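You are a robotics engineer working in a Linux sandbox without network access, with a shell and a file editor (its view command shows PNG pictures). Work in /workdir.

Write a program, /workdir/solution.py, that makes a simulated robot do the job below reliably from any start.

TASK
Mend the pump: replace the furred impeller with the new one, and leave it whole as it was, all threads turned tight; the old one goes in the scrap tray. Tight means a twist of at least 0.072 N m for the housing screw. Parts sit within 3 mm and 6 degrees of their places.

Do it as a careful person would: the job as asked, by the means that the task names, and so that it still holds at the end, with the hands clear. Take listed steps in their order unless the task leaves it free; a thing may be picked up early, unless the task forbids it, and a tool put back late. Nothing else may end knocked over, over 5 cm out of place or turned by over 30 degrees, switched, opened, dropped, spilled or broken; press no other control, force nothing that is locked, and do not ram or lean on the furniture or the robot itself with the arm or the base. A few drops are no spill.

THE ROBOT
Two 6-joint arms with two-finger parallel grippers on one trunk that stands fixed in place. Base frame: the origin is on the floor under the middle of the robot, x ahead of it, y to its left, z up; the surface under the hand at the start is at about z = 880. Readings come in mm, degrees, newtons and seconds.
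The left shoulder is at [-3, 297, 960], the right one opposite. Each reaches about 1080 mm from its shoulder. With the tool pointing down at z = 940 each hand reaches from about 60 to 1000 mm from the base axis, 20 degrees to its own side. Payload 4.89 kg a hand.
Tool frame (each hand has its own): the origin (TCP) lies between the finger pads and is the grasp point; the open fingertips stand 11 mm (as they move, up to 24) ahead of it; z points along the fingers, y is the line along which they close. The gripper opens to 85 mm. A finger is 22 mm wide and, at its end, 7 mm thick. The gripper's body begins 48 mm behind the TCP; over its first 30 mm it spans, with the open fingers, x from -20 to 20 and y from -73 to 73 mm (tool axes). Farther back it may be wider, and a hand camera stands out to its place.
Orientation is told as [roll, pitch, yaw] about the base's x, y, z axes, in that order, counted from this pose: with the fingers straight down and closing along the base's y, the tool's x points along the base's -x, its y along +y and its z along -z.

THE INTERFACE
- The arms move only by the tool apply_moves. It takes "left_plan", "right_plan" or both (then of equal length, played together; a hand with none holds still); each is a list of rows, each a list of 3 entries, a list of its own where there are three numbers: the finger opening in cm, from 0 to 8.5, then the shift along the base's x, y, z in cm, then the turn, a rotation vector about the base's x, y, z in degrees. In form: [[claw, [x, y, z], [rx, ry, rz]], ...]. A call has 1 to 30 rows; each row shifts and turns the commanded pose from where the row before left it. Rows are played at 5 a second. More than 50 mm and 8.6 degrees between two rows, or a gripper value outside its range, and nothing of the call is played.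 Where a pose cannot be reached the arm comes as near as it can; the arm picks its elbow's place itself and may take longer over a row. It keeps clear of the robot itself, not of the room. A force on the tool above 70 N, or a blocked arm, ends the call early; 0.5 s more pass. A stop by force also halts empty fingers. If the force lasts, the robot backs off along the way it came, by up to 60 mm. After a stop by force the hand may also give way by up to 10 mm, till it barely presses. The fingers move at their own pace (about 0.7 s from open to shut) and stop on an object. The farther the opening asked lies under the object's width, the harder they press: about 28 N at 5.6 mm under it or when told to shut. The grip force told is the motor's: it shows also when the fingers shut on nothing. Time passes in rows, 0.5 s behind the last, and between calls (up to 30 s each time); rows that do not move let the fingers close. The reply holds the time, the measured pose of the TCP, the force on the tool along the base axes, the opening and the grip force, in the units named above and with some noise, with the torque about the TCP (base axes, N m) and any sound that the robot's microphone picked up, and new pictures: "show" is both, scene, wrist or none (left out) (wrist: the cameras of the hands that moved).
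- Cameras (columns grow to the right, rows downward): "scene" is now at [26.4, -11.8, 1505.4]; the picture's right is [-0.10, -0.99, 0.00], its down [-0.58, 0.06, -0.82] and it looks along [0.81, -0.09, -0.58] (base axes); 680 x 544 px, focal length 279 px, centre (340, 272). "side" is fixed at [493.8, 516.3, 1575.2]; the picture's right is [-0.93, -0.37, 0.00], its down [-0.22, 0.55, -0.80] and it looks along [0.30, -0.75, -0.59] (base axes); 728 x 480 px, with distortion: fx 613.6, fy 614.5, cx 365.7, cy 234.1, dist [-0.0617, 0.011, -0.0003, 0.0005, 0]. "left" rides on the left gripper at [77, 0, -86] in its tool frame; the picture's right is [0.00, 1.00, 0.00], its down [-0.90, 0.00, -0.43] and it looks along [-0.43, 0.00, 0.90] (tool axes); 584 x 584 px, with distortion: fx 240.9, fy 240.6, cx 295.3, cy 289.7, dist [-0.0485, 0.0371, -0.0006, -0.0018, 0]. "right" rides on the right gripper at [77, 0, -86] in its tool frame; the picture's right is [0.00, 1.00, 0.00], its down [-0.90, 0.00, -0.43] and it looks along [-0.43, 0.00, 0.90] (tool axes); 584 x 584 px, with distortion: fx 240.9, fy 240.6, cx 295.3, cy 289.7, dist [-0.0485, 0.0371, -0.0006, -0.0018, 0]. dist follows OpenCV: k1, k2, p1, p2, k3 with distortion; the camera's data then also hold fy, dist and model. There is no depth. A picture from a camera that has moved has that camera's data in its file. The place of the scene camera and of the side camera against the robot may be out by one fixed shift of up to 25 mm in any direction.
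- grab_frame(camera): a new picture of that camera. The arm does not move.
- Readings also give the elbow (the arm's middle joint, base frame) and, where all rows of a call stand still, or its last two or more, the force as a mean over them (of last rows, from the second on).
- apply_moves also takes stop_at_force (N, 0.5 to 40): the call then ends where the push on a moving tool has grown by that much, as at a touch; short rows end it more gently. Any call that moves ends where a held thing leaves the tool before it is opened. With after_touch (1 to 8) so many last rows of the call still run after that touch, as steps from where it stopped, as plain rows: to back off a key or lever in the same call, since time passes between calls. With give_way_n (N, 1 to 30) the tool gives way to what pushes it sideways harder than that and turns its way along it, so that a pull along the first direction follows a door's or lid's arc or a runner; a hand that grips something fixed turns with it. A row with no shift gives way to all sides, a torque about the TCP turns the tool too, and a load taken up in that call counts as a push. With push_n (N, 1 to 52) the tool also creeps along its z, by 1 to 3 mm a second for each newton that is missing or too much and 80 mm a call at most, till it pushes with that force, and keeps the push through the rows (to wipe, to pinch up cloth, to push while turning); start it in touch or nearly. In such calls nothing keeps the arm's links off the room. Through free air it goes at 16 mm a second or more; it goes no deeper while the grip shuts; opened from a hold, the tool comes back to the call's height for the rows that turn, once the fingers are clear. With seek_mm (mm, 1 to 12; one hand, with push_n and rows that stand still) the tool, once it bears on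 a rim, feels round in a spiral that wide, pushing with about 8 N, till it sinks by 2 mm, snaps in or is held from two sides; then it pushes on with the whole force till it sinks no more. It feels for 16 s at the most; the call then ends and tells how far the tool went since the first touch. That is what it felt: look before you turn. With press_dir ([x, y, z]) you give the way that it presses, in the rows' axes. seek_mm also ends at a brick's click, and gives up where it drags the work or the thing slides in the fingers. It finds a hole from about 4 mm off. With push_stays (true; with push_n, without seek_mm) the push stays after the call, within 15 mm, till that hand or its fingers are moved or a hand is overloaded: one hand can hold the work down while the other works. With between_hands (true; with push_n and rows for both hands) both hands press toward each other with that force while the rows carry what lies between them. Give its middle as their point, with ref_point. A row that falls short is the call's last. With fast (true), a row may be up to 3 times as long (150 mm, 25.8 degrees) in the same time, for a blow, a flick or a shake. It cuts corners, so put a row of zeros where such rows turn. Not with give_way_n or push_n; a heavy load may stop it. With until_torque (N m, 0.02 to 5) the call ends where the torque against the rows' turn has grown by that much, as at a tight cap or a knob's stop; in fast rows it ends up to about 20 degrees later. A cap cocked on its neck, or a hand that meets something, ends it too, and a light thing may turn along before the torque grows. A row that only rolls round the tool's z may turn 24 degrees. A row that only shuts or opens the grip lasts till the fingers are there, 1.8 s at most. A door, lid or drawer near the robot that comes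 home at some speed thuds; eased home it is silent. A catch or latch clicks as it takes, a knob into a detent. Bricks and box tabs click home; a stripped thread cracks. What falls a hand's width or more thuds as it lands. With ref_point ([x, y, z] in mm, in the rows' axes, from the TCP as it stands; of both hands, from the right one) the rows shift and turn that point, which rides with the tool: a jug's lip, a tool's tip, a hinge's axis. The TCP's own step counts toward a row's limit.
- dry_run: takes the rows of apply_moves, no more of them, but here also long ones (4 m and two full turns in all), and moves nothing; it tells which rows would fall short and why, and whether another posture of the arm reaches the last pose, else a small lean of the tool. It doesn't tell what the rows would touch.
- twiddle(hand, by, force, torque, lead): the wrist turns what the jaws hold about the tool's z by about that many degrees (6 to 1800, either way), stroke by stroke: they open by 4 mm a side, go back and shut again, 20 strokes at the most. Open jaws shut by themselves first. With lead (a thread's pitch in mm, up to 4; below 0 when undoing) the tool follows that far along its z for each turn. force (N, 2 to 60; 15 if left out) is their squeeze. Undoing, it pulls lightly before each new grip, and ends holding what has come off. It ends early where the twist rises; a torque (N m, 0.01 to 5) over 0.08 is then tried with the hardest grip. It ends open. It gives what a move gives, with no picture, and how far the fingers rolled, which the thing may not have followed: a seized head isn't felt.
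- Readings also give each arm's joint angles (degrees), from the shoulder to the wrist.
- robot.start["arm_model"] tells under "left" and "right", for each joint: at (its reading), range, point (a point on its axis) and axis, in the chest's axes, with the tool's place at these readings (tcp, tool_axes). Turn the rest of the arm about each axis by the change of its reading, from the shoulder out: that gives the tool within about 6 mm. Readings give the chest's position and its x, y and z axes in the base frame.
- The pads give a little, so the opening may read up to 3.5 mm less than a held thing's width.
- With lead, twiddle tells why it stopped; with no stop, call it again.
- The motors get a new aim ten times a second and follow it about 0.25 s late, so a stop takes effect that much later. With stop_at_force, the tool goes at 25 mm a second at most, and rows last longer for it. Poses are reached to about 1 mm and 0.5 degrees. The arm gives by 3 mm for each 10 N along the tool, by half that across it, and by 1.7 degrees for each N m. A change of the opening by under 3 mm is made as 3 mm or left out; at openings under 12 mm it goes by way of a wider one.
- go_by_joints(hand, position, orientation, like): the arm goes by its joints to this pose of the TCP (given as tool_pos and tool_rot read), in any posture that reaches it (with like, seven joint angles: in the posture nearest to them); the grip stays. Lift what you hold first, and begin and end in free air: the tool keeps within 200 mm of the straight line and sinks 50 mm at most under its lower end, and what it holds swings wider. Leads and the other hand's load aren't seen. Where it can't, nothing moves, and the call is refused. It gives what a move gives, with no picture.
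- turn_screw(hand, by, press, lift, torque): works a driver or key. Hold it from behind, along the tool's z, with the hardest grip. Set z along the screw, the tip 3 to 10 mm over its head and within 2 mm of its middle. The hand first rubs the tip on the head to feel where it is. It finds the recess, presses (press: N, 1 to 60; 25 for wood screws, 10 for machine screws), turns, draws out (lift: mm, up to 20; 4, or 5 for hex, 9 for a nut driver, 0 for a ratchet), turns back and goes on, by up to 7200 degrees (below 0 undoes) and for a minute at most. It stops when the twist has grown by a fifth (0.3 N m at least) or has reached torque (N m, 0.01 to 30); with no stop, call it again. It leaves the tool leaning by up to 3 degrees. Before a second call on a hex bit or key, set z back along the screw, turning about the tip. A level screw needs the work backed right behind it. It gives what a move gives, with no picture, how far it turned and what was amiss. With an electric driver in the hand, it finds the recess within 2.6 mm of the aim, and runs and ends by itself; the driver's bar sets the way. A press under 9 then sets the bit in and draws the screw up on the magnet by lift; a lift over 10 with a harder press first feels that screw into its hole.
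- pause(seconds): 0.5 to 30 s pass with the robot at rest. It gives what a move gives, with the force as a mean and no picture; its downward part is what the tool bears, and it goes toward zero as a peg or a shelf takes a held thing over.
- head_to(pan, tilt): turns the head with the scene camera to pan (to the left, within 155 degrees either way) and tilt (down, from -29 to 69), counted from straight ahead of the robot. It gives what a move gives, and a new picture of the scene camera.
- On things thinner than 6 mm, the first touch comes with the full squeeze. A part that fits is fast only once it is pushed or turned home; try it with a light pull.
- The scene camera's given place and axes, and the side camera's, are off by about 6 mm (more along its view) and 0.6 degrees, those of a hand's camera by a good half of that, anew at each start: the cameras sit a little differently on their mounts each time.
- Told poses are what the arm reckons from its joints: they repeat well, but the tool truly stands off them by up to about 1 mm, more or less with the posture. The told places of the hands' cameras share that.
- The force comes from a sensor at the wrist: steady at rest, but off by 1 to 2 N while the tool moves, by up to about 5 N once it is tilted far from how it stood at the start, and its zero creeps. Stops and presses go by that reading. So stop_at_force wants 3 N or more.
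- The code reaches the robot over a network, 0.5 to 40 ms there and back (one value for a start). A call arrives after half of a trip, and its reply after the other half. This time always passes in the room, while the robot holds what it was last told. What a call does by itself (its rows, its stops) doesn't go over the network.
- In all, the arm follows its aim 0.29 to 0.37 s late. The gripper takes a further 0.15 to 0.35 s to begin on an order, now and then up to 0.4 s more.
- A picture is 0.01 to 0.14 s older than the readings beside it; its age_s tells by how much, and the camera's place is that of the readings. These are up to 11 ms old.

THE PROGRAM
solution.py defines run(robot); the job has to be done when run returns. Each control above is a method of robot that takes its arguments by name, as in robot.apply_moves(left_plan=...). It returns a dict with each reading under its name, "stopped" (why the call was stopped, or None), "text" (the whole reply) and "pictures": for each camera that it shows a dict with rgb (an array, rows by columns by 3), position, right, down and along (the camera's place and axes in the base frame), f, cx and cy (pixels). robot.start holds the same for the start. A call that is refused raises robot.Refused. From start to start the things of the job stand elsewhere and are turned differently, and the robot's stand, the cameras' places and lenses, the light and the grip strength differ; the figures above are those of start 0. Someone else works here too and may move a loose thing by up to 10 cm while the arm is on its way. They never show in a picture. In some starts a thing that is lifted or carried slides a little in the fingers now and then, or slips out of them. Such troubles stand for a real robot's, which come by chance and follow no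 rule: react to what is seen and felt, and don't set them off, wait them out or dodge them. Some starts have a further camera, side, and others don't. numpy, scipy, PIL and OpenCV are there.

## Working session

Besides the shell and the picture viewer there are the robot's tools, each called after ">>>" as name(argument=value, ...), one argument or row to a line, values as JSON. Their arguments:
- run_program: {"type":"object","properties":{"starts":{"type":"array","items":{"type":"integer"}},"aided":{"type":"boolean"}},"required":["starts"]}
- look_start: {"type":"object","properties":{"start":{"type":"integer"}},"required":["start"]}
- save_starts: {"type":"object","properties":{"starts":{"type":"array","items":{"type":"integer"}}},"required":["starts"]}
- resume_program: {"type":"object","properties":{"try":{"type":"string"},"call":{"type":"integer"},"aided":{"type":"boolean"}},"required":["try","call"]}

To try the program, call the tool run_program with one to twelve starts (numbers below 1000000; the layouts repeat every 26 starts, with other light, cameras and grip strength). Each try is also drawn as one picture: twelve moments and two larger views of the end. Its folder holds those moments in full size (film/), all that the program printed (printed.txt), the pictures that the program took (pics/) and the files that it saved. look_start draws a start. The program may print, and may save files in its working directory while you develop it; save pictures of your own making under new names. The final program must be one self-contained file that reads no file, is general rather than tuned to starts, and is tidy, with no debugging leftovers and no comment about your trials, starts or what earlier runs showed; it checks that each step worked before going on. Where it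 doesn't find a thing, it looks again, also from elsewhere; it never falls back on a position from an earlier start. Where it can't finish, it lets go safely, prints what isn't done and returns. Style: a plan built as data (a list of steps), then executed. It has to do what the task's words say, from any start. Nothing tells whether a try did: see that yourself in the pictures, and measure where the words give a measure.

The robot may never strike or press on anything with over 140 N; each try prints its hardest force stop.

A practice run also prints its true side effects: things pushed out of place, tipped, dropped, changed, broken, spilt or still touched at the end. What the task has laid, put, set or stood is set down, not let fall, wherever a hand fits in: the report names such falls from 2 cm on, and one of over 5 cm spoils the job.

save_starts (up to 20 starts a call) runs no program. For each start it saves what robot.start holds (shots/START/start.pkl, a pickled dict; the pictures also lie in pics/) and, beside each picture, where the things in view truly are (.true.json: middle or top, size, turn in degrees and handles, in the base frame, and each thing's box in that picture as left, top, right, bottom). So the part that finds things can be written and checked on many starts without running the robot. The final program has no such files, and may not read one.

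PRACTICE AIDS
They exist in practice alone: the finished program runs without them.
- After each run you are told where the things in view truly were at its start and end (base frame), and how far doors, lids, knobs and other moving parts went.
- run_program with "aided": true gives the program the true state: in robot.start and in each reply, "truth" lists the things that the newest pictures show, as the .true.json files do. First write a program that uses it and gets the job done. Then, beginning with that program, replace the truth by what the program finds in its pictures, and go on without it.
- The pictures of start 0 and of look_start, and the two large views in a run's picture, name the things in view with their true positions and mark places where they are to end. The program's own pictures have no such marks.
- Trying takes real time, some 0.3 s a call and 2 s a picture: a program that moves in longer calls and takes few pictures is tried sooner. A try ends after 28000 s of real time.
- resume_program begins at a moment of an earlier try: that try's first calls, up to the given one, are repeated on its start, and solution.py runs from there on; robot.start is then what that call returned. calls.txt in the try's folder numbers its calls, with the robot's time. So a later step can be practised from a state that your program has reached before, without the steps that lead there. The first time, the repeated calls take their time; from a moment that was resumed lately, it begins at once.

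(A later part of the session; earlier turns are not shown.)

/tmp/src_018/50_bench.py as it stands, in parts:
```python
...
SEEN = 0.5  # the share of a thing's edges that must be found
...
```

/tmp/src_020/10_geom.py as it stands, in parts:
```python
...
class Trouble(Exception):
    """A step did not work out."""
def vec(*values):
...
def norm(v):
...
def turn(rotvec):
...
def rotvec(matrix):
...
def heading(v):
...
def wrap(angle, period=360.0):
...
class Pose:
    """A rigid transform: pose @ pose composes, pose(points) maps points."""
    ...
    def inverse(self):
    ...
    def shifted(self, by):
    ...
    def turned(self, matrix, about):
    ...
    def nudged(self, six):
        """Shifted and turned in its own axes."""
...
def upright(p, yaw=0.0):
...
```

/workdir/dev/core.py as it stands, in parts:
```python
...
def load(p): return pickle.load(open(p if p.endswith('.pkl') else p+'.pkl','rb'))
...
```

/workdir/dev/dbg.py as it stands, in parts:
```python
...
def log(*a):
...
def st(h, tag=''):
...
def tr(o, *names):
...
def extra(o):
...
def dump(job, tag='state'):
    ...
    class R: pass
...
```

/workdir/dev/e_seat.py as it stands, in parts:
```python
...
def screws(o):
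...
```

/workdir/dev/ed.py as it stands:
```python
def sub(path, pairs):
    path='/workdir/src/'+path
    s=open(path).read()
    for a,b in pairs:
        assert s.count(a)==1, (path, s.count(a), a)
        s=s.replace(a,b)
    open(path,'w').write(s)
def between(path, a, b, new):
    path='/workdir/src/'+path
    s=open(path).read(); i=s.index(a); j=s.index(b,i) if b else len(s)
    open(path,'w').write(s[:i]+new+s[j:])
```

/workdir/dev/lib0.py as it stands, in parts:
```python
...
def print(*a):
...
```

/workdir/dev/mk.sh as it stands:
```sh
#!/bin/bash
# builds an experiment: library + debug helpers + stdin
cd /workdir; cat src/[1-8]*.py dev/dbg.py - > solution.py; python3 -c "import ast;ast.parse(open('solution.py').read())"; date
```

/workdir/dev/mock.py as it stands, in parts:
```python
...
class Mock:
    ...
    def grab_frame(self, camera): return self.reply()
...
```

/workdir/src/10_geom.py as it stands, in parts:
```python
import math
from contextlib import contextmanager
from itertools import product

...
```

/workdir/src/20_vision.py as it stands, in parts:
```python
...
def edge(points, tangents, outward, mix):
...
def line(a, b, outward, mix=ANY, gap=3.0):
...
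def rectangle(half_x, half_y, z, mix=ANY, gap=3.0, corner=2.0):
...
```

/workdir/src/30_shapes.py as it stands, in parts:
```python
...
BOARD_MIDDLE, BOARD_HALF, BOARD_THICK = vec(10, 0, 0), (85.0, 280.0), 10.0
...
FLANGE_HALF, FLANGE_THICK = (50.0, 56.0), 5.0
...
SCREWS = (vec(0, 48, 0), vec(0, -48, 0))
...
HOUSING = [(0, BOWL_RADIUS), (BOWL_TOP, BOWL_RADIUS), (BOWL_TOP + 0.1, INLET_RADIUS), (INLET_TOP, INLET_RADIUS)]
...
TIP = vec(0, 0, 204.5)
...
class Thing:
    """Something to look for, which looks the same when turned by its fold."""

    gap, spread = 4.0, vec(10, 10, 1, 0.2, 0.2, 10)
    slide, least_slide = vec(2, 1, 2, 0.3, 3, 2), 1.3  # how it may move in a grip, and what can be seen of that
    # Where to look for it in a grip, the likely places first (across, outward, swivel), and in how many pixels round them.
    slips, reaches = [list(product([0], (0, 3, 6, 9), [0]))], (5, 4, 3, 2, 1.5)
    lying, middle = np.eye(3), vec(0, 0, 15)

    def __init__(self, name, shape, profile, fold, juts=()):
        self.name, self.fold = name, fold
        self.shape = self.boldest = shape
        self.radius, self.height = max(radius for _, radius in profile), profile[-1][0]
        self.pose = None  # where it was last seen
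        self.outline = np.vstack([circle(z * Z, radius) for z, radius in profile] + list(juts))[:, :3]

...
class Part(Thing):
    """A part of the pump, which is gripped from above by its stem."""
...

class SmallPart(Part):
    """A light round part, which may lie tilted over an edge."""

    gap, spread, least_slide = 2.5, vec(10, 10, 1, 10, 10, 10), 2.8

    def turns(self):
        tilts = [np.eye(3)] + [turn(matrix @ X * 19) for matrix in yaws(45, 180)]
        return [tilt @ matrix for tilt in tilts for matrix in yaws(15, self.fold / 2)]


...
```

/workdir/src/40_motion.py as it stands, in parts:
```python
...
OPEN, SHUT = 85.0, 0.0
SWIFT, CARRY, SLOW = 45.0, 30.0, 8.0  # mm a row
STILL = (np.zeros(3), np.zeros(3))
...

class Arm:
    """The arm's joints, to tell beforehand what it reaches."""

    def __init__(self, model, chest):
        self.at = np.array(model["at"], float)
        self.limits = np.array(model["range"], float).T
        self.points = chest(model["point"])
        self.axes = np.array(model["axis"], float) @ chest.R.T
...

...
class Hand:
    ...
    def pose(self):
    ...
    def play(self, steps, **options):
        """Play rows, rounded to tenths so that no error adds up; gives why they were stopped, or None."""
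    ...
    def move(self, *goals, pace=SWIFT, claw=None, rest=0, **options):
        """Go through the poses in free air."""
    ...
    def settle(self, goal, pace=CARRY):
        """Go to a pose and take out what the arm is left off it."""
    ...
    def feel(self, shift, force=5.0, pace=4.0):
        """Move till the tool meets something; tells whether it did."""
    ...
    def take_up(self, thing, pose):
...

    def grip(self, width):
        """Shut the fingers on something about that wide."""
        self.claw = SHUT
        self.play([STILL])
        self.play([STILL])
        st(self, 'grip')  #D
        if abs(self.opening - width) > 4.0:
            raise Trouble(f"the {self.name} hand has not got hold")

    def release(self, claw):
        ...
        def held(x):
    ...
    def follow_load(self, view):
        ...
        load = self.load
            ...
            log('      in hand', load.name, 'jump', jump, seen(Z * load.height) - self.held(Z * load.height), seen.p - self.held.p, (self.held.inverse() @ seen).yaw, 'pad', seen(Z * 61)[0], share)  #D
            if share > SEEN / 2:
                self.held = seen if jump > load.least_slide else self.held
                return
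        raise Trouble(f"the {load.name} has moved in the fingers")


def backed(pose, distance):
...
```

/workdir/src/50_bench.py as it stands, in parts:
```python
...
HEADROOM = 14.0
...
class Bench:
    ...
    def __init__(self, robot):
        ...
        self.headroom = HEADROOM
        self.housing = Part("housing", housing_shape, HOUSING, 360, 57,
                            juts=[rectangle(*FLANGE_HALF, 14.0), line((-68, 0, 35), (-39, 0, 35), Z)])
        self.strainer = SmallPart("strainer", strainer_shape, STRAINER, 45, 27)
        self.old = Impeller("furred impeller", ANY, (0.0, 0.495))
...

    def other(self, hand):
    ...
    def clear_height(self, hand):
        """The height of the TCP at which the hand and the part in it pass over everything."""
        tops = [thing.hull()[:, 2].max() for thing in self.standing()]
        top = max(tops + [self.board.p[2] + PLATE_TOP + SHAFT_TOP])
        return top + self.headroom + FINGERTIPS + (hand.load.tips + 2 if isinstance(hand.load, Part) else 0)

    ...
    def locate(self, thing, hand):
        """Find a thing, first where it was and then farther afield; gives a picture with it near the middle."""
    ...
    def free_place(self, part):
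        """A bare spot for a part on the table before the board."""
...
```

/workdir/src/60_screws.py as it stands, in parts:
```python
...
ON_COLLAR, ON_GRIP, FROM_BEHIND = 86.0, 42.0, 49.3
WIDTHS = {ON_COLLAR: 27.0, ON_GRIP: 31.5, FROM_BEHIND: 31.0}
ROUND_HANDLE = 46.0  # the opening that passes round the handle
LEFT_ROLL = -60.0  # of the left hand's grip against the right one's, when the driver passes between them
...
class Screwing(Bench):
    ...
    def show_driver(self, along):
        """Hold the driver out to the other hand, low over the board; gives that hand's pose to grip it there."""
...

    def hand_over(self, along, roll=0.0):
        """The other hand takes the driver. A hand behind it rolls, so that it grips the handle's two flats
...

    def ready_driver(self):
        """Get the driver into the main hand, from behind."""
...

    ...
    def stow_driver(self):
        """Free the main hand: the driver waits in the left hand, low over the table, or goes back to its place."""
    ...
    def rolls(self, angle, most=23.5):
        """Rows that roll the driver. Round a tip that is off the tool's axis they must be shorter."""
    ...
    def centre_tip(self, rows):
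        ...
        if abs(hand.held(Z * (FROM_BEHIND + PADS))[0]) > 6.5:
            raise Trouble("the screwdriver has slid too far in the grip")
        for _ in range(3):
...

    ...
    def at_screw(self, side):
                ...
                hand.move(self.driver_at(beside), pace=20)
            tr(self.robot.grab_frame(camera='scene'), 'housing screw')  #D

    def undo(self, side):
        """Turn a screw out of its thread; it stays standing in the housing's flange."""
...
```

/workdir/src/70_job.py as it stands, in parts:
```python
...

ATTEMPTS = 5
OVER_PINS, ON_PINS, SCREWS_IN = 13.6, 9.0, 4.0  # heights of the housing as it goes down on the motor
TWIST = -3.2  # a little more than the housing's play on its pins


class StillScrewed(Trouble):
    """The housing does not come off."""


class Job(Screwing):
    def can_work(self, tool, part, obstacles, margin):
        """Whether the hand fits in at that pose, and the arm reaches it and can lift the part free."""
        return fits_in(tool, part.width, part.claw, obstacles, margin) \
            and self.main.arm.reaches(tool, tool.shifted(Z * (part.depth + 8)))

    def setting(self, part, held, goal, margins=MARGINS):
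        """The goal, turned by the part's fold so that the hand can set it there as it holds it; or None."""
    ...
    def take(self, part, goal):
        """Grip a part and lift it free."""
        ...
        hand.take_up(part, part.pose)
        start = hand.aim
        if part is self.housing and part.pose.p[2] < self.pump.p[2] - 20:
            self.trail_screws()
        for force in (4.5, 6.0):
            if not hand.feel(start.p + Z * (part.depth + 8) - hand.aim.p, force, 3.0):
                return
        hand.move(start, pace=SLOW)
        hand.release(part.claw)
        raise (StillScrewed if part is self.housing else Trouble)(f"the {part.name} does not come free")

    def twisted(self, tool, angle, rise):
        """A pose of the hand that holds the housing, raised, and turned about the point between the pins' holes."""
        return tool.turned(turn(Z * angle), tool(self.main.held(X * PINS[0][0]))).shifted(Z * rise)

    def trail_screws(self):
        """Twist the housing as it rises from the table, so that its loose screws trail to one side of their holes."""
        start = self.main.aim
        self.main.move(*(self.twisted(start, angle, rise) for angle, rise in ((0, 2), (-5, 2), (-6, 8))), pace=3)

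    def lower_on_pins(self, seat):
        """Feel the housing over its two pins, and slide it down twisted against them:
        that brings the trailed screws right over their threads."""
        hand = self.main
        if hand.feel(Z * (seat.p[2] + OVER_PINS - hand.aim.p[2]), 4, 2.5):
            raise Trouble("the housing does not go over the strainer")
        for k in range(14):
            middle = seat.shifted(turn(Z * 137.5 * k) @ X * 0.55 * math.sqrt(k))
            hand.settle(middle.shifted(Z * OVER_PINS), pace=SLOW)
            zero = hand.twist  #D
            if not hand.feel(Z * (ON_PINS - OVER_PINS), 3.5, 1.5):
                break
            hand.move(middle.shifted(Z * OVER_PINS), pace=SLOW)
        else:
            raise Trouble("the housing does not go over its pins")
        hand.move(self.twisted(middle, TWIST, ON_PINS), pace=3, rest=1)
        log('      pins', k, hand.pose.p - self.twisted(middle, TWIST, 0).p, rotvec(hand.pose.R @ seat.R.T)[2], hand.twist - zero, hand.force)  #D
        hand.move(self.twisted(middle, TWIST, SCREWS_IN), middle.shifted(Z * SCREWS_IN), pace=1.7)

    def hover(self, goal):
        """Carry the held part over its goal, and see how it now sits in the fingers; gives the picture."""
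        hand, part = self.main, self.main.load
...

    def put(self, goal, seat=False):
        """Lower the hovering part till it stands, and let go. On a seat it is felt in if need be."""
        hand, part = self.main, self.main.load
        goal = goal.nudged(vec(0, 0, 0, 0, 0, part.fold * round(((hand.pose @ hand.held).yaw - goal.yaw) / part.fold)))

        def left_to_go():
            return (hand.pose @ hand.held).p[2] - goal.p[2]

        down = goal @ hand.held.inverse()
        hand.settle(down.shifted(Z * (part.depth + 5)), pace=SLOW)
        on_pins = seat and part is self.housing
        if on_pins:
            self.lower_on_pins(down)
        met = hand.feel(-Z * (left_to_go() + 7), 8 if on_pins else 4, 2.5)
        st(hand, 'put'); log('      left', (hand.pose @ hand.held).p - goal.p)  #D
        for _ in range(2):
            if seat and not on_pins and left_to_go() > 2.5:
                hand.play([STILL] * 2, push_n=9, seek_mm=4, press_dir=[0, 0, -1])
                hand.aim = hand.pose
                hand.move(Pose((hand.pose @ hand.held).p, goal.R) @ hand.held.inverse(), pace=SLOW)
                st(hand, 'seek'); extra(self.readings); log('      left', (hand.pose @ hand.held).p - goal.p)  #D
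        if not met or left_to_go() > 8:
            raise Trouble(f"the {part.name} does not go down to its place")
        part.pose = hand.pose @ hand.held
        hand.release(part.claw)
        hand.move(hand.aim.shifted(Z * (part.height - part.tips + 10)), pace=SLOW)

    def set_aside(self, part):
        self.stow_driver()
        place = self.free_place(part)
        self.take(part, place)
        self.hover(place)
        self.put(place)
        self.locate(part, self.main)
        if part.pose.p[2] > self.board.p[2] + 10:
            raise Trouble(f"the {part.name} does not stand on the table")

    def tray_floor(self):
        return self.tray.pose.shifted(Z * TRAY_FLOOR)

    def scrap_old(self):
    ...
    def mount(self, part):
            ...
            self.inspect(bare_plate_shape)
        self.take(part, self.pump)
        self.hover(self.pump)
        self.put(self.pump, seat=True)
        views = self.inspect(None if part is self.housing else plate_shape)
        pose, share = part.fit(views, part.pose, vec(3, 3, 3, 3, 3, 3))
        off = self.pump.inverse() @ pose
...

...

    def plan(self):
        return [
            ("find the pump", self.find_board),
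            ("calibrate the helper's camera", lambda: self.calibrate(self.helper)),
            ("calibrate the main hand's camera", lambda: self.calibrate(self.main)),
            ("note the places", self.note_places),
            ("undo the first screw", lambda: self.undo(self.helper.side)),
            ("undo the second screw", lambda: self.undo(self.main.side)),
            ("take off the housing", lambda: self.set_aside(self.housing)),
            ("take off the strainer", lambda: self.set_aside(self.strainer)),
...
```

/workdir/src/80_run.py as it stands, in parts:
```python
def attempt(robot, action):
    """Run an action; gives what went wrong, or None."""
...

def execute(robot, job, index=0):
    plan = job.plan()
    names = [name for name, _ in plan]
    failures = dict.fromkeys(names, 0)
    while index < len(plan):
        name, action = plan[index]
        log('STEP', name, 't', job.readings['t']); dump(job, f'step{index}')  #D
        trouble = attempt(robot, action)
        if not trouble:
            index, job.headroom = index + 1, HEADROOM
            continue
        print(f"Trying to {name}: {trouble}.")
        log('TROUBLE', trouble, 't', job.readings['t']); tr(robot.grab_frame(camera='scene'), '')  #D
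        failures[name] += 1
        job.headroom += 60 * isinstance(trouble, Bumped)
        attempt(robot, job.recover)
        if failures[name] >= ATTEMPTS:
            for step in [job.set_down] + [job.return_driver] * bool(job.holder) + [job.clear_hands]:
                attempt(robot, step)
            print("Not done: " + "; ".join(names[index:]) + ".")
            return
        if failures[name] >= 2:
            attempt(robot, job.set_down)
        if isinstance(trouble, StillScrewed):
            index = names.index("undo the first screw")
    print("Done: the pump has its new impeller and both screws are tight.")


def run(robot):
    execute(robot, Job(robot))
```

```bash
cd /workdir; cp -r src src_bak038; cat > /tmp/e.py <<'EOF'
import sys; sys.path.insert(0,'dev')
from ed import *
sub('30_shapes.py', [
("""    slide, least_slide = vec(2, 1, 2, 0.3, 3, 2), 1.3  # how it may move in a grip, and what can be seen of that
    # Where to look for it in a grip, the likely places first (across, outward, swivel), and in how many pixels round them.
    slips, reaches = [list(product([0], (0, 3, 6, 9), [0]))], (5, 4, 3, 2, 1.5)
""",
"""    slide, least_slide = vec(2, 1, 2, 0.3, 3, 2), 2.8  # how it may move in a grip, and what can be seen of that
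    # Where to look for it in a grip, the likely places first (across, outward, swivel),
    # in how many pixels round them, and what share of its edges must show there.
    slips, reaches, seen_in_grip = [list(product([0], (0, 3, 6, 9), [0]))], (5, 4, 3, 2, 1.5), SEEN / 2
"""),
("""class SmallPart(Part):
    \"\"\"A light round part, which may lie tilted over an edge.\"\"\"

    gap, spread, least_slide = 2.5, vec(10, 10, 1, 10, 10, 10), 2.8
""",
"""class Housing(Part):
    \"\"\"Its two screws, once undone, stay loose in its flange and travel with it.\"\"\"

    seen_in_grip = 0.85 * SEEN

    def __init__(self):
        super().__init__("housing", housing_shape, HOUSING, 360, 57,
                         juts=[rectangle(*FLANGE_HALF, 14.0), line((-68, 0, 35), (-39, 0, 35), Z)])
        self.screws = Pose()  # how the pair of them sits off the middle of the flange's wide holes


class SmallPart(Part):
    \"\"\"A light round part, which may lie tilted over an edge.\"\"\"

    gap, spread = 2.5, vec(10, 10, 1, 10, 10, 10)
"""),
])
sub('40_motion.py', [
('''class Arm:
''', '''class Slid(Trouble):
    """A held thing has moved too far in the fingers to work with."""


class Arm:
'''),
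("""            if share > SEEN / 2:
""", """            if share > load.seen_in_grip:
"""),
("""        raise Trouble(f"the {load.name} has moved in the fingers")""", """        raise Slid(f"the {load.name} has moved in the fingers")"""),
("""    def grip(self, width):
        \"\"\"Shut the fingers on something about that wide.\"\"\"
        self.claw = SHUT
        self.play([STILL])
        self.play([STILL])
        st(self, 'grip')  #D
        if abs(self.opening - width) > 4.0:
""", """    def shut(self):
        self.claw = SHUT
        self.play([STILL])
        self.play([STILL])
        st(self, 'grip')  #D
        return self.opening

    def grip(self, width):
        \"\"\"Shut the fingers on something about that wide.\"\"\"
        if abs(self.shut() - width) > 4.0:
"""),
])
sub('50_bench.py', [
("""        self.housing = Part("housing", housing_shape, HOUSING, 360, 57,
                            juts=[rectangle(*FLANGE_HALF, 14.0), line((-68, 0, 35), (-39, 0, 35), Z)])
""", """        self.housing = Housing()
"""),
("""        \"\"\"The height of the TCP at which the hand and the part in it pass over everything.\"\"\"
""", """        \"\"\"The height of the TCP at which the hand passes over everything, even with a part hanging by its top.\"\"\"
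"""),
("(hand.load.tips + 2 if", "(hand.load.height if"),
])
sub('60_screws.py', [
("WIDTHS = {ON_COLLAR: 27.0, ON_GRIP: 31.5, FROM_BEHIND: 31.0}\n", "WIDTHS = {ON_COLLAR: 27.0, ON_GRIP: 31.5, FROM_BEHIND: 29.0}\n"),
('''raise Trouble("the screwdriver has slid too far in the grip")''', '''raise Slid("the screwdriver has slid too far in the grip")'''),
])
between('60_screws.py', "    def hand_over(self", "    def ready_driver", '''    def grip_flats(self, hand, driver, closing):
        """Grip the handle from behind by its two flats, trying other rolls if the opening shows that they are missed.
        The fingers close along closing in the driver's frame; gives the driver's pose with the roll that was found."""
        start, axis = hand.aim, driver.R[:, 2]
        for miss in (0, 30, -30, 60, -60, 90):
            if miss:
                hand.release(54)
                hand.move(start.turned(turn(axis * wrap(90 + miss - closing, 180)), driver.p), rest=1)
                closing_now = 0
            if abs(hand.shut() - WIDTHS[FROM_BEHIND]) < 2.2:
                return driver.turned(turn(axis * miss), driver.p)
        raise Trouble(f"the {hand.name} hand has not got hold")

    def hand_over(self, along, roll=0.0):
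        """The other hand takes the driver. A hand behind it rolls, so that it grips the handle's two flats
        and so that the driver comes back to the board the same way up."""
        giver, taker = self.holder, self.other(self.holder)
        goal = self.show_driver(along)
        driver = giver.pose @ giver.held
        closing = heading(driver.R.T @ goal.R[:, 1])
        if along == FROM_BEHIND:
            goal = backed(goal.turned(turn(driver.R[:, 2] * wrap(90 - closing, 180)), driver.p), 5)
        elif self.along == FROM_BEHIND:
            giver.move(giver.aim.turned(turn(driver.R[:, 2] * wrap(closing - roll, 180)), driver.p), rest=1)
        log('closing', closing)  #D
        taker.settle(backed(goal, 60))
        if taker.feel(goal.p - taker.aim.p, 8, SLOW):
            raise Trouble("the hand met something on its way to the screwdriver")
        if along == FROM_BEHIND:
            self.grip_flats(taker, closing)
        else:
            taker.grip(WIDTHS[along])
        driver, retreat = giver.pose @ giver.held, 105 if self.along == FROM_BEHIND else 75
        giver.release(54)
        taker.take_up(self.driver, driver)
        log('taken', taker.held.p, taker.held(TIP))  #D
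        if along == FROM_BEHIND:
            taker.held.p[2] = -FROM_BEHIND
        self.along, self.grip_in_doubt = along, False
        giver.move(backed(giver.aim, retreat), pace=15)
        giver.move(backed(giver.aim, 70))

''')
between('60_screws.py', "    def grip_flats(self", "    def hand_over(self", '''    def grip_flats(self, hand, closing):
        """Set the palm on the handle's end and grip its two flats; where the opening is too wide, try other rolls.
        Unrolled, the fingers would close along the heading closing in the driver's frame."""
        giver = self.holder
        if not hand.feel(hand.aim.R[:, 2] * 11, 3.5, 2.0):
            raise Trouble("the palm has not met the screwdriver")
        start, driver = hand.aim, giver.pose @ giver.held
        for miss in (0, 30, -30, 60, -60, 90):
            if miss:
                hand.release(54)
                roll = wrap(90 + miss - closing, 180) - wrap(90 - closing, 180)
                hand.move(start.turned(turn(driver.R[:, 2] * roll), driver.p), rest=1)
            if abs(hand.shut() - WIDTHS[FROM_BEHIND]) < 2.2:
                giver.held = giver.held.nudged(vec(0, 0, 0, 0, 0, miss))
                return
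        raise Trouble(f"the {hand.name} hand has not got hold")

''')

between('70_job.py', "ATTEMPTS = 5", "class Job(Screwing)", '''ATTEMPTS = 5
OVER_PINS, ON_PINS, SCREWS_TOUCH = 13.6, 9.0, 6.0  # heights of the housing over its seat


class StillScrewed(Trouble):
    """The housing does not come off."""


def unless_moved(reckoned, seen):
    """Where the pair of screws belongs: as the arm has reckoned it, unless the pictures show it elsewhere."""
    apart = reckoned and np.linalg.norm((reckoned(SCREWS) - seen(SCREWS))[:, :2], axis=1).max()
    log('      apart', apart)  #D
    return reckoned if reckoned and apart < 2.2 else seen


''')
sub('70_job.py', [
('''class Job(Screwing):
''', '''class Job(Screwing):
    def __init__(self, robot):
        super().__init__(robot)
        self.threads = self.stand = None  # where the screws were lifted off the motor, and where they were stood last

'''),
])
between('70_job.py', "        start = hand.aim\n        if part is self.housing and part.pose", "    def hover(self", '''        start = hand.aim
        if part is self.housing and self.lift(start, SCREWS_TOUCH):
            self.note_screws()
        if not self.lift(start, part.depth + 8):
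            hand.move(start, pace=SLOW)
            hand.release(part.claw)
            raise (StillScrewed if part is self.housing else Trouble)(f"the {part.name} does not come free")

    def lift(self, start, rise):
        """Raise the held part gently; tells whether it came."""
        hand = self.main
        return any(not hand.feel(start.p + Z * rise - hand.aim.p, force, 3.0) for force in (4.5, 6.0))

    def note_screws(self):
        """The flange takes up its standing screws: note how they hang, to bring them right over their threads later."""
        housing = self.housing
        if self.is_raised(housing):
            self.threads = self.stand = self.pump
        stand = unless_moved(self.stand, housing.pose @ housing.screws)
        hanging = (self.main.pose @ self.main.held).inverse() @ stand
        housing.screws = upright((*hanging.p[:2], 0), hanging.yaw)
        log('      screws', hanging.p, hanging.yaw)  #D

    def is_raised(self, part):
        return part.pose.p[2] > self.board.p[2] + 10

    def lower_on_pins(self, seat):
        """Feel the housing over its two pins."""
        hand = self.main
        if hand.feel(Z * (seat.p[2] + OVER_PINS - hand.aim.p[2]), 4, 2.5):
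            raise Trouble("the housing does not go over the strainer")
        for k in range(14):
            over = seat.shifted(turn(Z * 137.5 * k) @ X * 0.55 * math.sqrt(k) + Z * OVER_PINS)
            hand.settle(over, pace=SLOW)
            log('      over', k, (hand.pose @ hand.held).p - (seat @ hand.held).p)  #D
            if not hand.feel(Z * (ON_PINS - OVER_PINS), 3.5, 1.5):
                log('      pins', k, (hand.pose @ hand.held).p - (seat @ hand.held).p, rotvec(hand.pose.R @ seat.R.T)[2], hand.force)  #D
                return
            hand.move(over, pace=SLOW)
        raise Trouble("the housing does not go over its pins")

''')
between('70_job.py', "    def put(self", "    def tray_floor", '''    def put(self, goal, seat=False):
        """Lower the hovering part till it stands, and let go. On a seat it is felt in if need be."""
        hand, part = self.main, self.main.load
        goal = goal.nudged(vec(0, 0, 0, 0, 0, part.fold * round(((hand.pose @ hand.held).yaw - goal.yaw) / part.fold)))

        def left_to_go():
            return (hand.pose @ hand.held).p[2] - goal.p[2]

        down, met = goal @ hand.held.inverse(), False
        hand.settle(down.shifted(Z * (part.depth + 5)), pace=SLOW)
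        on_pins = seat and part is self.housing
        if on_pins:
            self.lower_on_pins(down)
        elif part is self.housing:
            met = hand.feel(-Z * (left_to_go() - SCREWS_TOUCH), 4, 2.5)
            self.stand = None if met else hand.pose @ hand.held @ part.screws
        met = met or hand.feel(-Z * (left_to_go() + 7), 8 if on_pins else 4, 2.5)
        st(hand, 'put'); log('      left', (hand.pose @ hand.held).p - goal.p)  #D
        for _ in range(2):
            if seat and not on_pins and left_to_go() > 2.5:
                hand.play([STILL] * 2, push_n=9, seek_mm=4, press_dir=[0, 0, -1])
                hand.aim = hand.pose
                hand.move(Pose((hand.pose @ hand.held).p, goal.R) @ hand.held.inverse(), pace=SLOW)
                st(hand, 'seek'); extra(self.readings); log('      left', (hand.pose @ hand.held).p - goal.p)  #D
        if not met or seat and left_to_go() > 8:
            raise Trouble(f"the {part.name} does not go down to its place")
        part.pose = hand.pose @ hand.held if seat else goal
        hand.release(part.claw)
        hand.move(hand.aim.shifted(Z * (part.height - part.tips + 10)), pace=SLOW)

    def set_aside(self, part):
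        self.stow_driver()
        if self.main.load is part or self.is_raised(part):
            place = self.free_place(part)
            self.take(part, place)
            self.hover(place)
            self.put(place)
        self.locate(part, self.main)
        if self.is_raised(part):
            raise Trouble(f"the {part.name} does not stand on the table")

''')
sub('70_job.py', [
("""        self.take(part, self.pump)
        self.hover(self.pump)
        self.put(self.pump, seat=True)
""", """        self.take(part, self.pump)
        seat = unless_moved(self.threads, self.pump) @ part.screws.inverse() if part is self.housing else self.pump
        self.hover(seat)
        self.put(seat, seat=True)
"""),
("""    def plan(self):
        return [
""", """    def give_up(self):
        \"\"\"Let go of everything safely.\"\"\"
        attempt(self.robot, self.set_down)
        if self.holder and not self.other(self.holder).load:
            attempt(self.robot, self.return_driver)
        attempt(self.robot, self.clear_hands)

    def undoing(self):
        return [
            ("undo the first screw", lambda: self.undo(self.helper.side)),
            ("undo the second screw", lambda: self.undo(self.main.side)),
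        ]

    def plan(self):
        return [
"""),
("""            ("note the places", self.note_places),
            ("undo the first screw", lambda: self.undo(self.helper.side)),
            ("undo the second screw", lambda: self.undo(self.main.side)),
""", """            ("note the places", self.note_places),
            *self.undoing(),
"""),
])
between('80_run.py', "def execute(", "def run(", '''def execute(robot, job, index=0):
    plan = job.plan()[index:]
    failures = Counter()
    while plan:
        name, action = plan[0]
        log('STEP', name, 't', job.readings['t']); dump(job, f'step{len(job.plan()) - len(plan)}')  #D
        trouble = attempt(robot, action)
        if not trouble:
            plan, job.headroom = plan[1:], HEADROOM
            continue
        print(f"Trying to {name}: {trouble}.")
        log('TROUBLE', trouble, 't', job.readings['t']); tr(robot.grab_frame(camera='scene'), '')  #D
        failures[name] += 1
        job.headroom += 60 * isinstance(trouble, Bumped)
        attempt(robot, job.recover)
        if failures[name] >= ATTEMPTS:
            job.give_up()
            print("Not done: " + "; ".join(name for name, _ in plan) + ".")
            return
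        if failures[name] >= 2 or isinstance(trouble, Slid):
            attempt(robot, job.set_down)
        if isinstance(trouble, StillScrewed):
            plan = job.undoing() + plan
    print("Done: the pump has its new impeller and both screws are tight.")


''')
sub('10_geom.py', [("import math\n", "import math\nfrom collections import Counter\n")])
EOF
python3 /tmp/e.py; cat dev/mock.py | head -120; cat dev/mockall.sh
```

```text
"""Kinematic stand-in for the robot: checks logic and reach only."""
import sys, os, json, glob, pickle, builtins
os.makedirs('/tmp/mock', exist_ok=True); os.chdir('/tmp/mock')
for _f in sorted(glob.glob('/workdir/src/*.py')) + ['/workdir/dev/dbg.py']: exec(compile(open(_f).read(), _f, 'exec'))
def save(*a): pass
cv2.imwrite = lambda *a: None
def solid(profile): return np.vstack([circle(z * Z, np.interp(z, *np.array(profile).T), count=36)[:, :3] for z in np.r_[np.arange(0, profile[-1][0], 5), np.array(profile)[:, 0]]])
HULL = dict(housing=np.vstack([solid(HOUSING), rectangle(50, 56, 5)[:, :3]] + [circle((x, 0, 35), 14, axes=(Y, Z), count=16)[:, :3] for x in (-68, -55, -42)]), strainer=solid(STRAINER), old=solid(IMPELLER), new=solid(IMPELLER),
            tray=rectangle(*TRAY_HALF, TRAY_TOP)[:, :3], driver=solid(DRIVER), motor=np.vstack([rectangle(50, 56, z)[:, :3] for z in (0, -15, -30)]),
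            card=np.vstack([line((158 + z * .35, -140, z), (158 + z * .35, 300, z), X, gap=15)[:, :3] for z in range(0, 260, 15)]))
class Refused(Exception): pass
class Mock:
    Refused = Refused
    def __init__(self, s, events=()):
        d = pickle.load(open(f'/workdir/shots/{s}/start.pkl', 'rb')); self.start = d; self.t = 0; self.calls = 0; self.pics = 0
        T = {}
        for f in glob.glob(f'/workdir/shots/{s}/pics/*.true.json'):
            for t in json.load(open(f))['things']: T[t['name']] = t
        h = T['pump housing']['centre']; self.board = upright((h[0] + 9, h[1], 890))
        self.pump = self.board.shifted(Z * 66)
        c = T.get('cross screwdriver', dict(centre=self.board((60, -175, 15)), yaw=-90)); yaw = c['yaw']
        drv = Pose((0, 0, 0), turn(Z * (yaw + 90)) @ turn(X * 93.2)); drv.p = vec(*c['centre'][:2], 907) - drv.R[:, 2] * vec(102, 102, 0)
        n = T.get('new impeller', dict(centre=self.board((-30, -140, 13)), tilt=0, foot_top_z=[890]))
        new = Pose((*n['centre'][:2], n['foot_top_z'][0]))
        if n['tilt'] > 5: R = turn(Y * -n['tilt']); new = Pose(vec(*n['centre']) - R @ Z * 13.5, R)
        tr_ = T.get('drainpump scrap') or T.get('scrap tray')
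        tray = upright((*(tr_.get('top') or tr_['centre'])[:2], 890), tr_['yaw']) if tr_ else self.board @ upright((10, 180, 0), 90)
        self.th = dict(housing=self.pump, strainer=self.pump, old=self.pump, new=new, tray=tray, driver=drv)
        self.screw = [6.8, 6.8]; self.over = [0, 0]
        chest = Pose(d['chest position'], np.array(d['chest axes'], float).T)
        self.arm = {n: Arm(d['arm_model'][n], chest) for n in ('left', 'right')}
        self.cmd = {n: gripper(d, n)[0] for n in self.arm}; self.op = {n: 85. for n in self.arm}
        self.q = {n: self.arm[n].at for n in self.arm}; self.hold = {n: None for n in self.arm}
        self.events = list(events); self.F = 0; self.Tq = 0; self.push = 0
    def reply(self, stopped=None, show=()):
        self.calls += 1
        r = dict(t=round(self.t, 1), stopped=stopped, text='', pictures={})
        for n, c in self.cmd.items():
            c = c.shifted(Z * self.push) if self.hold[n] else c
            r[n + '_tool_pos'] = list(np.round(c.p, 1)); r[n + '_tool_rot'] = list(Rotation.from_matrix(c.R @ DOWN.T).as_euler('xyz', degrees=True))
            r[n + '_opening'] = self.op[n]; r[n + '_wrist_force'] = [0, 0, self.push * 3]; r[n + '_wrist_torque'] = list(-c.R[:, 2] * self.Tq); r[n + '_grip_force'] = 0
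            r[n + '_joint angles'] = list(np.round(self.q[n], 1))
            if n in show:
                self.pics += 1
                cam = c @ CAMERA
                r['pictures'][n] = dict(rgb=np.full((584, 584, 3), 120, np.uint8), position=cam.p, right=cam.R[:, 0], down=cam.R[:, 1], along=cam.R[:, 2], f=240, cx=292, cy=292)
        return r
    def head_to(self, pan, tilt):
        r = self.reply(); r['pictures']['scene'] = self.start['pictures']['scene']; return r
    def grab_frame(self, camera): return self.reply()
    def pause(self, seconds): self.t += seconds; return self.reply()
    def support(self, name, p):
        if name == 'driver': return 907
        if norm((p - self.pump.p)[:2]) < 30: return 956
        if norm((p - self.th['tray'].p)[:2]) < 30: return 894
        return 890 if p[0] > self.board.p[0] - 75 else 880
    def clearance(self, n, tool):
        held = [h[0] for h in self.hold.values() if h]
        def warn(what):
            if (what, n) != self.last or self.t > self.last_t + 3: builtins.print('   CLOSE', n, what, round(self.t), np.round(tool.p - self.pump.p))
            self.last, self.last_t = (what, n), self.t
        pts = {k: self.th[k](HULL[k]) for k in self.th if k not in held}
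        pts['motor'] = self.pump(HULL['motor']); pts['card'] = self.board(HULL['card'])
        for k, p in pts.items():
            local = tool.inverse()(p); local = local[(np.abs(local[:, :2]).max(axis=1) > 20) | (local[:, 2] < -30)] if k != 'motor' else local
            if k in ('old', 'strainer', 'new') and norm(self.th[k].p - self.th['housing'].p) < 20: continue
            if k == 'driver' and abs(tool.inverse()(self.th[k](Z * 60))[1]) < 4: continue
            if not fits_in(Pose(), self.op[n], self.op[n], local, 2.0): warn(k)
        if self.hold[n] and self.hold[n][0] == 'driver':
            d = tool @ self.hold[n][1]
            for k, p in pts.items():
                q = d.inverse()(p); r = np.interp(q[:, 2], *np.array(DRIVER).T, -99, -99)
                if (np.hypot(q[:, 0], q[:, 1]) < r + 4.5).any() and not (k in ('housing', 'motor') and min(norm((self.pump.inverse()(d(TIP)) - s)[:2]) for s in SCREWS) < 4): warn('driver-' + k)
        o = 'left' if n == 'right' else 'right'
        mine = tool(np.vstack([rectangle(37, 57, z, gap=12)[:, :3] for z in range(-50, -250, -20)] + [CAMERA.p + 26 * v for v in np.vstack([np.eye(3), -np.eye(3)])]))
        if not fits_in(self.cmd[o], self.op[o], self.op[o], mine, 3.0): warn('other hand')
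    last, last_t = None, 0
    def apply_moves(self, left_plan=None, right_plan=None, show=None, stop_at_force=None, until_torque=None, ref_point=None, push_n=None, seek_mm=None, press_dir=None):
        n, plan = ('left', left_plan) if left_plan else ('right', right_plan); assert 1 <= len(plan) <= 30
        json.dumps([plan, ref_point]); stopped = None
        ref = self.cmd[n].R.T @ np.array(ref_point) if ref_point else np.zeros(3)
        c = self.cmd[n]
        for claw, sh, by in plan:
            sh = np.array(sh) * 10; new = c.turned(turn(by), c(ref)).shifted(sh); roll = np.array(by) @ c.R[:, 2]
            pure = norm(np.array(by) - roll * c.R[:, 2]) < 0.3 and norm(sh) < .01
            if norm(new.p - c.p) > 50 or norm(by) > (24 if pure else 8.6): raise AssertionError(('row too long', sh, by))
            c = new
        for claw, sh, by in plan:
            sh = np.array(sh) * 10; c = self.cmd[n]; new = c.turned(turn(by), c(ref)).shifted(sh)
            self.t += max(0.2, norm(sh) / 25 if stop_at_force else 0)
            q = self.arm[n].solve(new)
            if q is None: builtins.print('   UNREACHABLE', n, np.round(new.p), round(self.t)); stopped = 'fell short'; break
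            if abs(q[6]) > 172 or abs(q[6] - self.q[n][6]) > 60: builtins.print('   WRIST', n, q[6], self.q[n][6], round(self.t))
            if q[3] < 9: builtins.print('   ELBOW', n, q[3], round(self.t))
            self.q[n] = q; self.cmd[n] = new; self.push = 0
            if not self.hold[n] and stop_at_force:
                b = new.inverse()(self.th['driver'].p)
                if norm(b[:2]) < 5 and b[2] < -49.3: self.cmd[n] = new = backed(new, -49.3 - b[2]); stopped = 'palm'
            for t in (0.5, 1.0): self.clearance(n, Pose(c.p + t * (new.p - c.p), turn(np.array(by) * t) @ c.R))
            if self.hold[n]:
                name, rel = self.hold[n]; pose = new @ rel
                if name == 'driver' and abs(pose.R[2, 2]) > .9:
                    for k, s in enumerate(SCREWS):
                        tip = self.pump.inverse()(pose(TIP)) - s
                        if norm(tip[:2]) < 2 and tip[2] < self.screw[k] + 1:
                            self.push = max(0, self.screw[k] - tip[2]); roll = np.array(by) @ new.R[:, 2]
                            v = self.screw[k] - roll / 280 * .6
                            if v < 6.8: self.over[k] += roll
                            self.Tq = self.over[k] * .0065; self.screw[k] = min(12.0, max(6.8, v))
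                            if stop_at_force or until_torque and self.Tq > until_torque: stopped = 'touch'
                    if not self.push: self.Tq = 0
                elif pose.p[2] < self.support(name, pose.p) - .01 and sh[2] < 0:
                    self.cmd[n] = new = new.shifted(Z * (self.support(name, pose.p) - pose.p[2])); stopped = 'touch'
                if name == 'housing' and sh[2] > 0 and min(self.screw) < 11.8 and pose.p[2] < 965: stopped = 'stuck'; self.cmd[n] = new = c
                self.th[name] = new @ rel
                if claw > 1: self.hold[n] = None
                if self.events and self.events[0][0] == name and self.th[name].p[2] > self.events[0][1]:
                    self.events.pop(0); self.hold[n] = None; p = self.th[name]; builtins.print('   (slips)', name)
                    self.th[name] = upright((*p.p[:2], self.support(name, p.p)), p.yaw) if name != 'driver' else Pose((650, p.p[1] + 50, 897), turn(Z * 20) @ turn(X * 93.2))
            elif claw == 0:
#!/bin/bash
cd /workdir; (python3 dev/mock.py "range(0,13)" "${1:-()}" > /tmp/m1.txt 2>&1 & python3 dev/mock.py "range(13,26)" "${1:-()}" > /tmp/m2.txt 2>&1; wait); cat /tmp/m1.txt /tmp/m2.txt | awk '{k=$1; if(k==p && (k=="ELBOW"||k=="WRIST")) c++; else {if(c) print "      (+"c")"; c=0; print}; p=k}' | grep -v ^Done | cut -c1-${2:-100}
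```

```bash
cd /workdir; cat > /tmp/e.py <<'EOF'
import sys; sys.path.insert(0,'dev')
from ed import *
sub('70_job.py', [
("""        if part is self.housing and self.lift(start, SCREWS_TOUCH):
            self.note_screws()
        if not self.lift(start, part.depth + 8):
""", """        came = self.lift(start, SCREWS_TOUCH)
        if came and part is self.housing:
            self.note_screws()
        if not (came and self.lift(start, part.depth + 8)):
"""),
])
EOF
python3 /tmp/e.py; sed -n 120,200p dev/mock.py; time python3 dev/mock.py "[0,1,4]" "()" 2>&1 | tail -20
```

```text
            elif claw == 0:
                for name, w, z in (('housing', 32, (60, 90)), ('strainer', 16, (35, 52)), ('old', 16, (14, 29)), ('new', 16, (14, 29)), ('driver', 30, (10, 100))):
                    pts = self.th[name].inverse()(new(np.outer(np.arange(0, 22, 2), Z)))
                    if ((np.hypot(*pts.T[:2]) < 5) & (pts[:, 2] > z[0]) & (pts[:, 2] < z[1])).any():
                        self.hold[n] = (name, new.inverse() @ self.th[name]); self.op[n] = w; break
            if not self.hold[n]: self.op[n] = claw * 10
            if stopped: break
        self.t += .5
        return self.reply(stopped, (n,) if show else ())
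KEY = {'housing': 'housing', 'strainer': 'strainer', 'furred impeller': 'old', 'new impeller': 'new', 'scrap tray': 'tray', 'screwdriver': 'driver'}
def fit_pose(views, shape, guess, spread=LEVEL, reaches=()):
    for v in views: v.past_grippers(shape, guess)((v.pose.inverse() @ guess).inverse().p)
    true = {board_shape: M.board, housing_shape: M.th['housing'], driver_shape: M.th['driver'], plate_shape: M.pump, bare_plate_shape: M.pump}[shape]
    return true, .8
def scan(view, shape, *a): return [M.board]
def fit(terms, spread, reaches=()):
    for v, shape, seen in terms: shape(seen(np.zeros(len(spread))).inverse().p)
    return np.zeros(len(spread)), [.8] * len(terms)
def tfit(self, views, guess, spread):
    p = M.th[KEY[self.name]]
    return (p, .8) if norm(p.p - guess.p) < 8 and views[-1].inside(views[-1].pixels(p.p)) else (guess, .1)
def tdetect(self, view, place, span):
    p = M.th[KEY[self.name]]
    return (p, .8) if np.abs(p.p - place)[:2].max() < span and view.inside(view.pixels(p.p)) else (Pose(place), .1)
Thing.fit, Thing.detect, Driver.detect = tfit, tdetect, tdetect
if __name__ == '__main__':
    events = eval(sys.argv[2]) if len(sys.argv) > 2 else ()
    for s in eval(sys.argv[1]):
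        M = Mock(s, events); builtins.print('start', s); run(M)
        builtins.print('   t', round(M.t), 'calls', M.calls, 'pics', M.pics, M.screw, {k: np.round(v.p).tolist() for k, v in M.th.items()})
start 0
Done: the pump has its new impeller and both screws are tight.
   t 709 calls 341 pics 91 [6.8, 6.8] {'housing': [795.0, -120.0, 956.0], 'strainer': [795.0, -120.0, 956.0], 'old': [825.0, 3.0, 894.0], 'new': [795.0, -120.0, 956.0], 'tray': [825.0, 3.0, 890.0], 'driver': [855.0, -193.0, 907.0]}
start 1
Done: the pump has its new impeller and both screws are tight.
   t 690 calls 328 pics 90 [6.8, 6.8] {'housing': [795.0, 30.0, 956.0], 'strainer': [795.0, 30.0, 956.0], 'old': [805.0, 220.0, 894.0], 'new': [795.0, 30.0, 956.0], 'tray': [805.0, 220.0, 890.0], 'driver': [855.0, -43.0, 907.0]}
start 4
Done: the pump has its new impeller and both screws are tight.
   t 706 calls 341 pics 91 [6.8, 6.8] {'housing': [845.0, -120.0, 956.0], 'strainer': [845.0, -120.0, 956.0], 'old': [855.0, 70.0, 894.0], 'new': [845.0, -120.0, 956.0], 'tray': [855.0, 70.0, 890.0], 'driver': [905.0, -193.0, 907.0]}
real	1m20.540s
user	1m18.362s
sys	0m0.234s
```

```bash
cd /workdir; cat > dev/e_cyc2.txt <<'EOF'
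_plan = Job.plan
def screws(o):
    return sorted([(t['centre'], t['tilt']) for t in o.get('truth') or [] if t['name'] == 'housing screw'], key=lambda s: s[0][1])
def seen(job): return screws(job.robot.grab_frame(camera='scene'))
def cycles(job):
    h, part = job.main, job.housing
    place = upright((*part.pose.p[:2], job.board.p[2] - BOARD_THICK), job.pump.yaw)
    for k in range(9):
        job.take(part, job.pump)
        seat = unless_moved(job.threads, job.pump) @ part.screws.inverse()
        job.hover(seat)
        down = seat @ h.held.inverse()
        h.settle(down.shifted(Z * (part.depth + 5)), pace=SLOW)
        job.lower_on_pins(down)
        a = seen(job)
        h.feel(-Z * 5.5, 8, 2.5)
        off = job.threads.inverse() @ h.pose @ h.held @ part.screws
        b = seen(job)
        bad = len(b) != 2 or any(c[2] != 962 or t > 2 for c, t in b)
        log('TRIAL', k, 'BAD' if bad else 'ok', off.p, off.yaw, a, b, h.force)
        if any(min(norm(vec(*c[:2]) - job.pump(q)[:2]) for q in SCREWS) > 3.2 or t > 15 for c, t in b): log('LOST'); break
        if k == 8: break
        part.pose = job.pump
        if not job.lift(down, SCREWS_TOUCH): log('CAUGHT'); break
        job.note_screws()
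        if not job.lift(down, part.depth + 8): log('CAUGHT', seen(job)); break
        job.hover(place); job.put(place)
    h.feel(-Z * 9, 8, 2.5); h.release(52); h.move(h.aim.shifted(Z * 40), pace=8)
def plan(job):
    return _plan(job)[:7] + [('cycles', lambda: cycles(job))]
Job.plan = plan
ATTEMPTS = 3
EOF
dev/mockall.sh | grep -v "^start\|   t " | sort | uniq -c | head -30; dev/mk.sh < dev/e_cyc2.txt
```

```text
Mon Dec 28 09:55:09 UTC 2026
```

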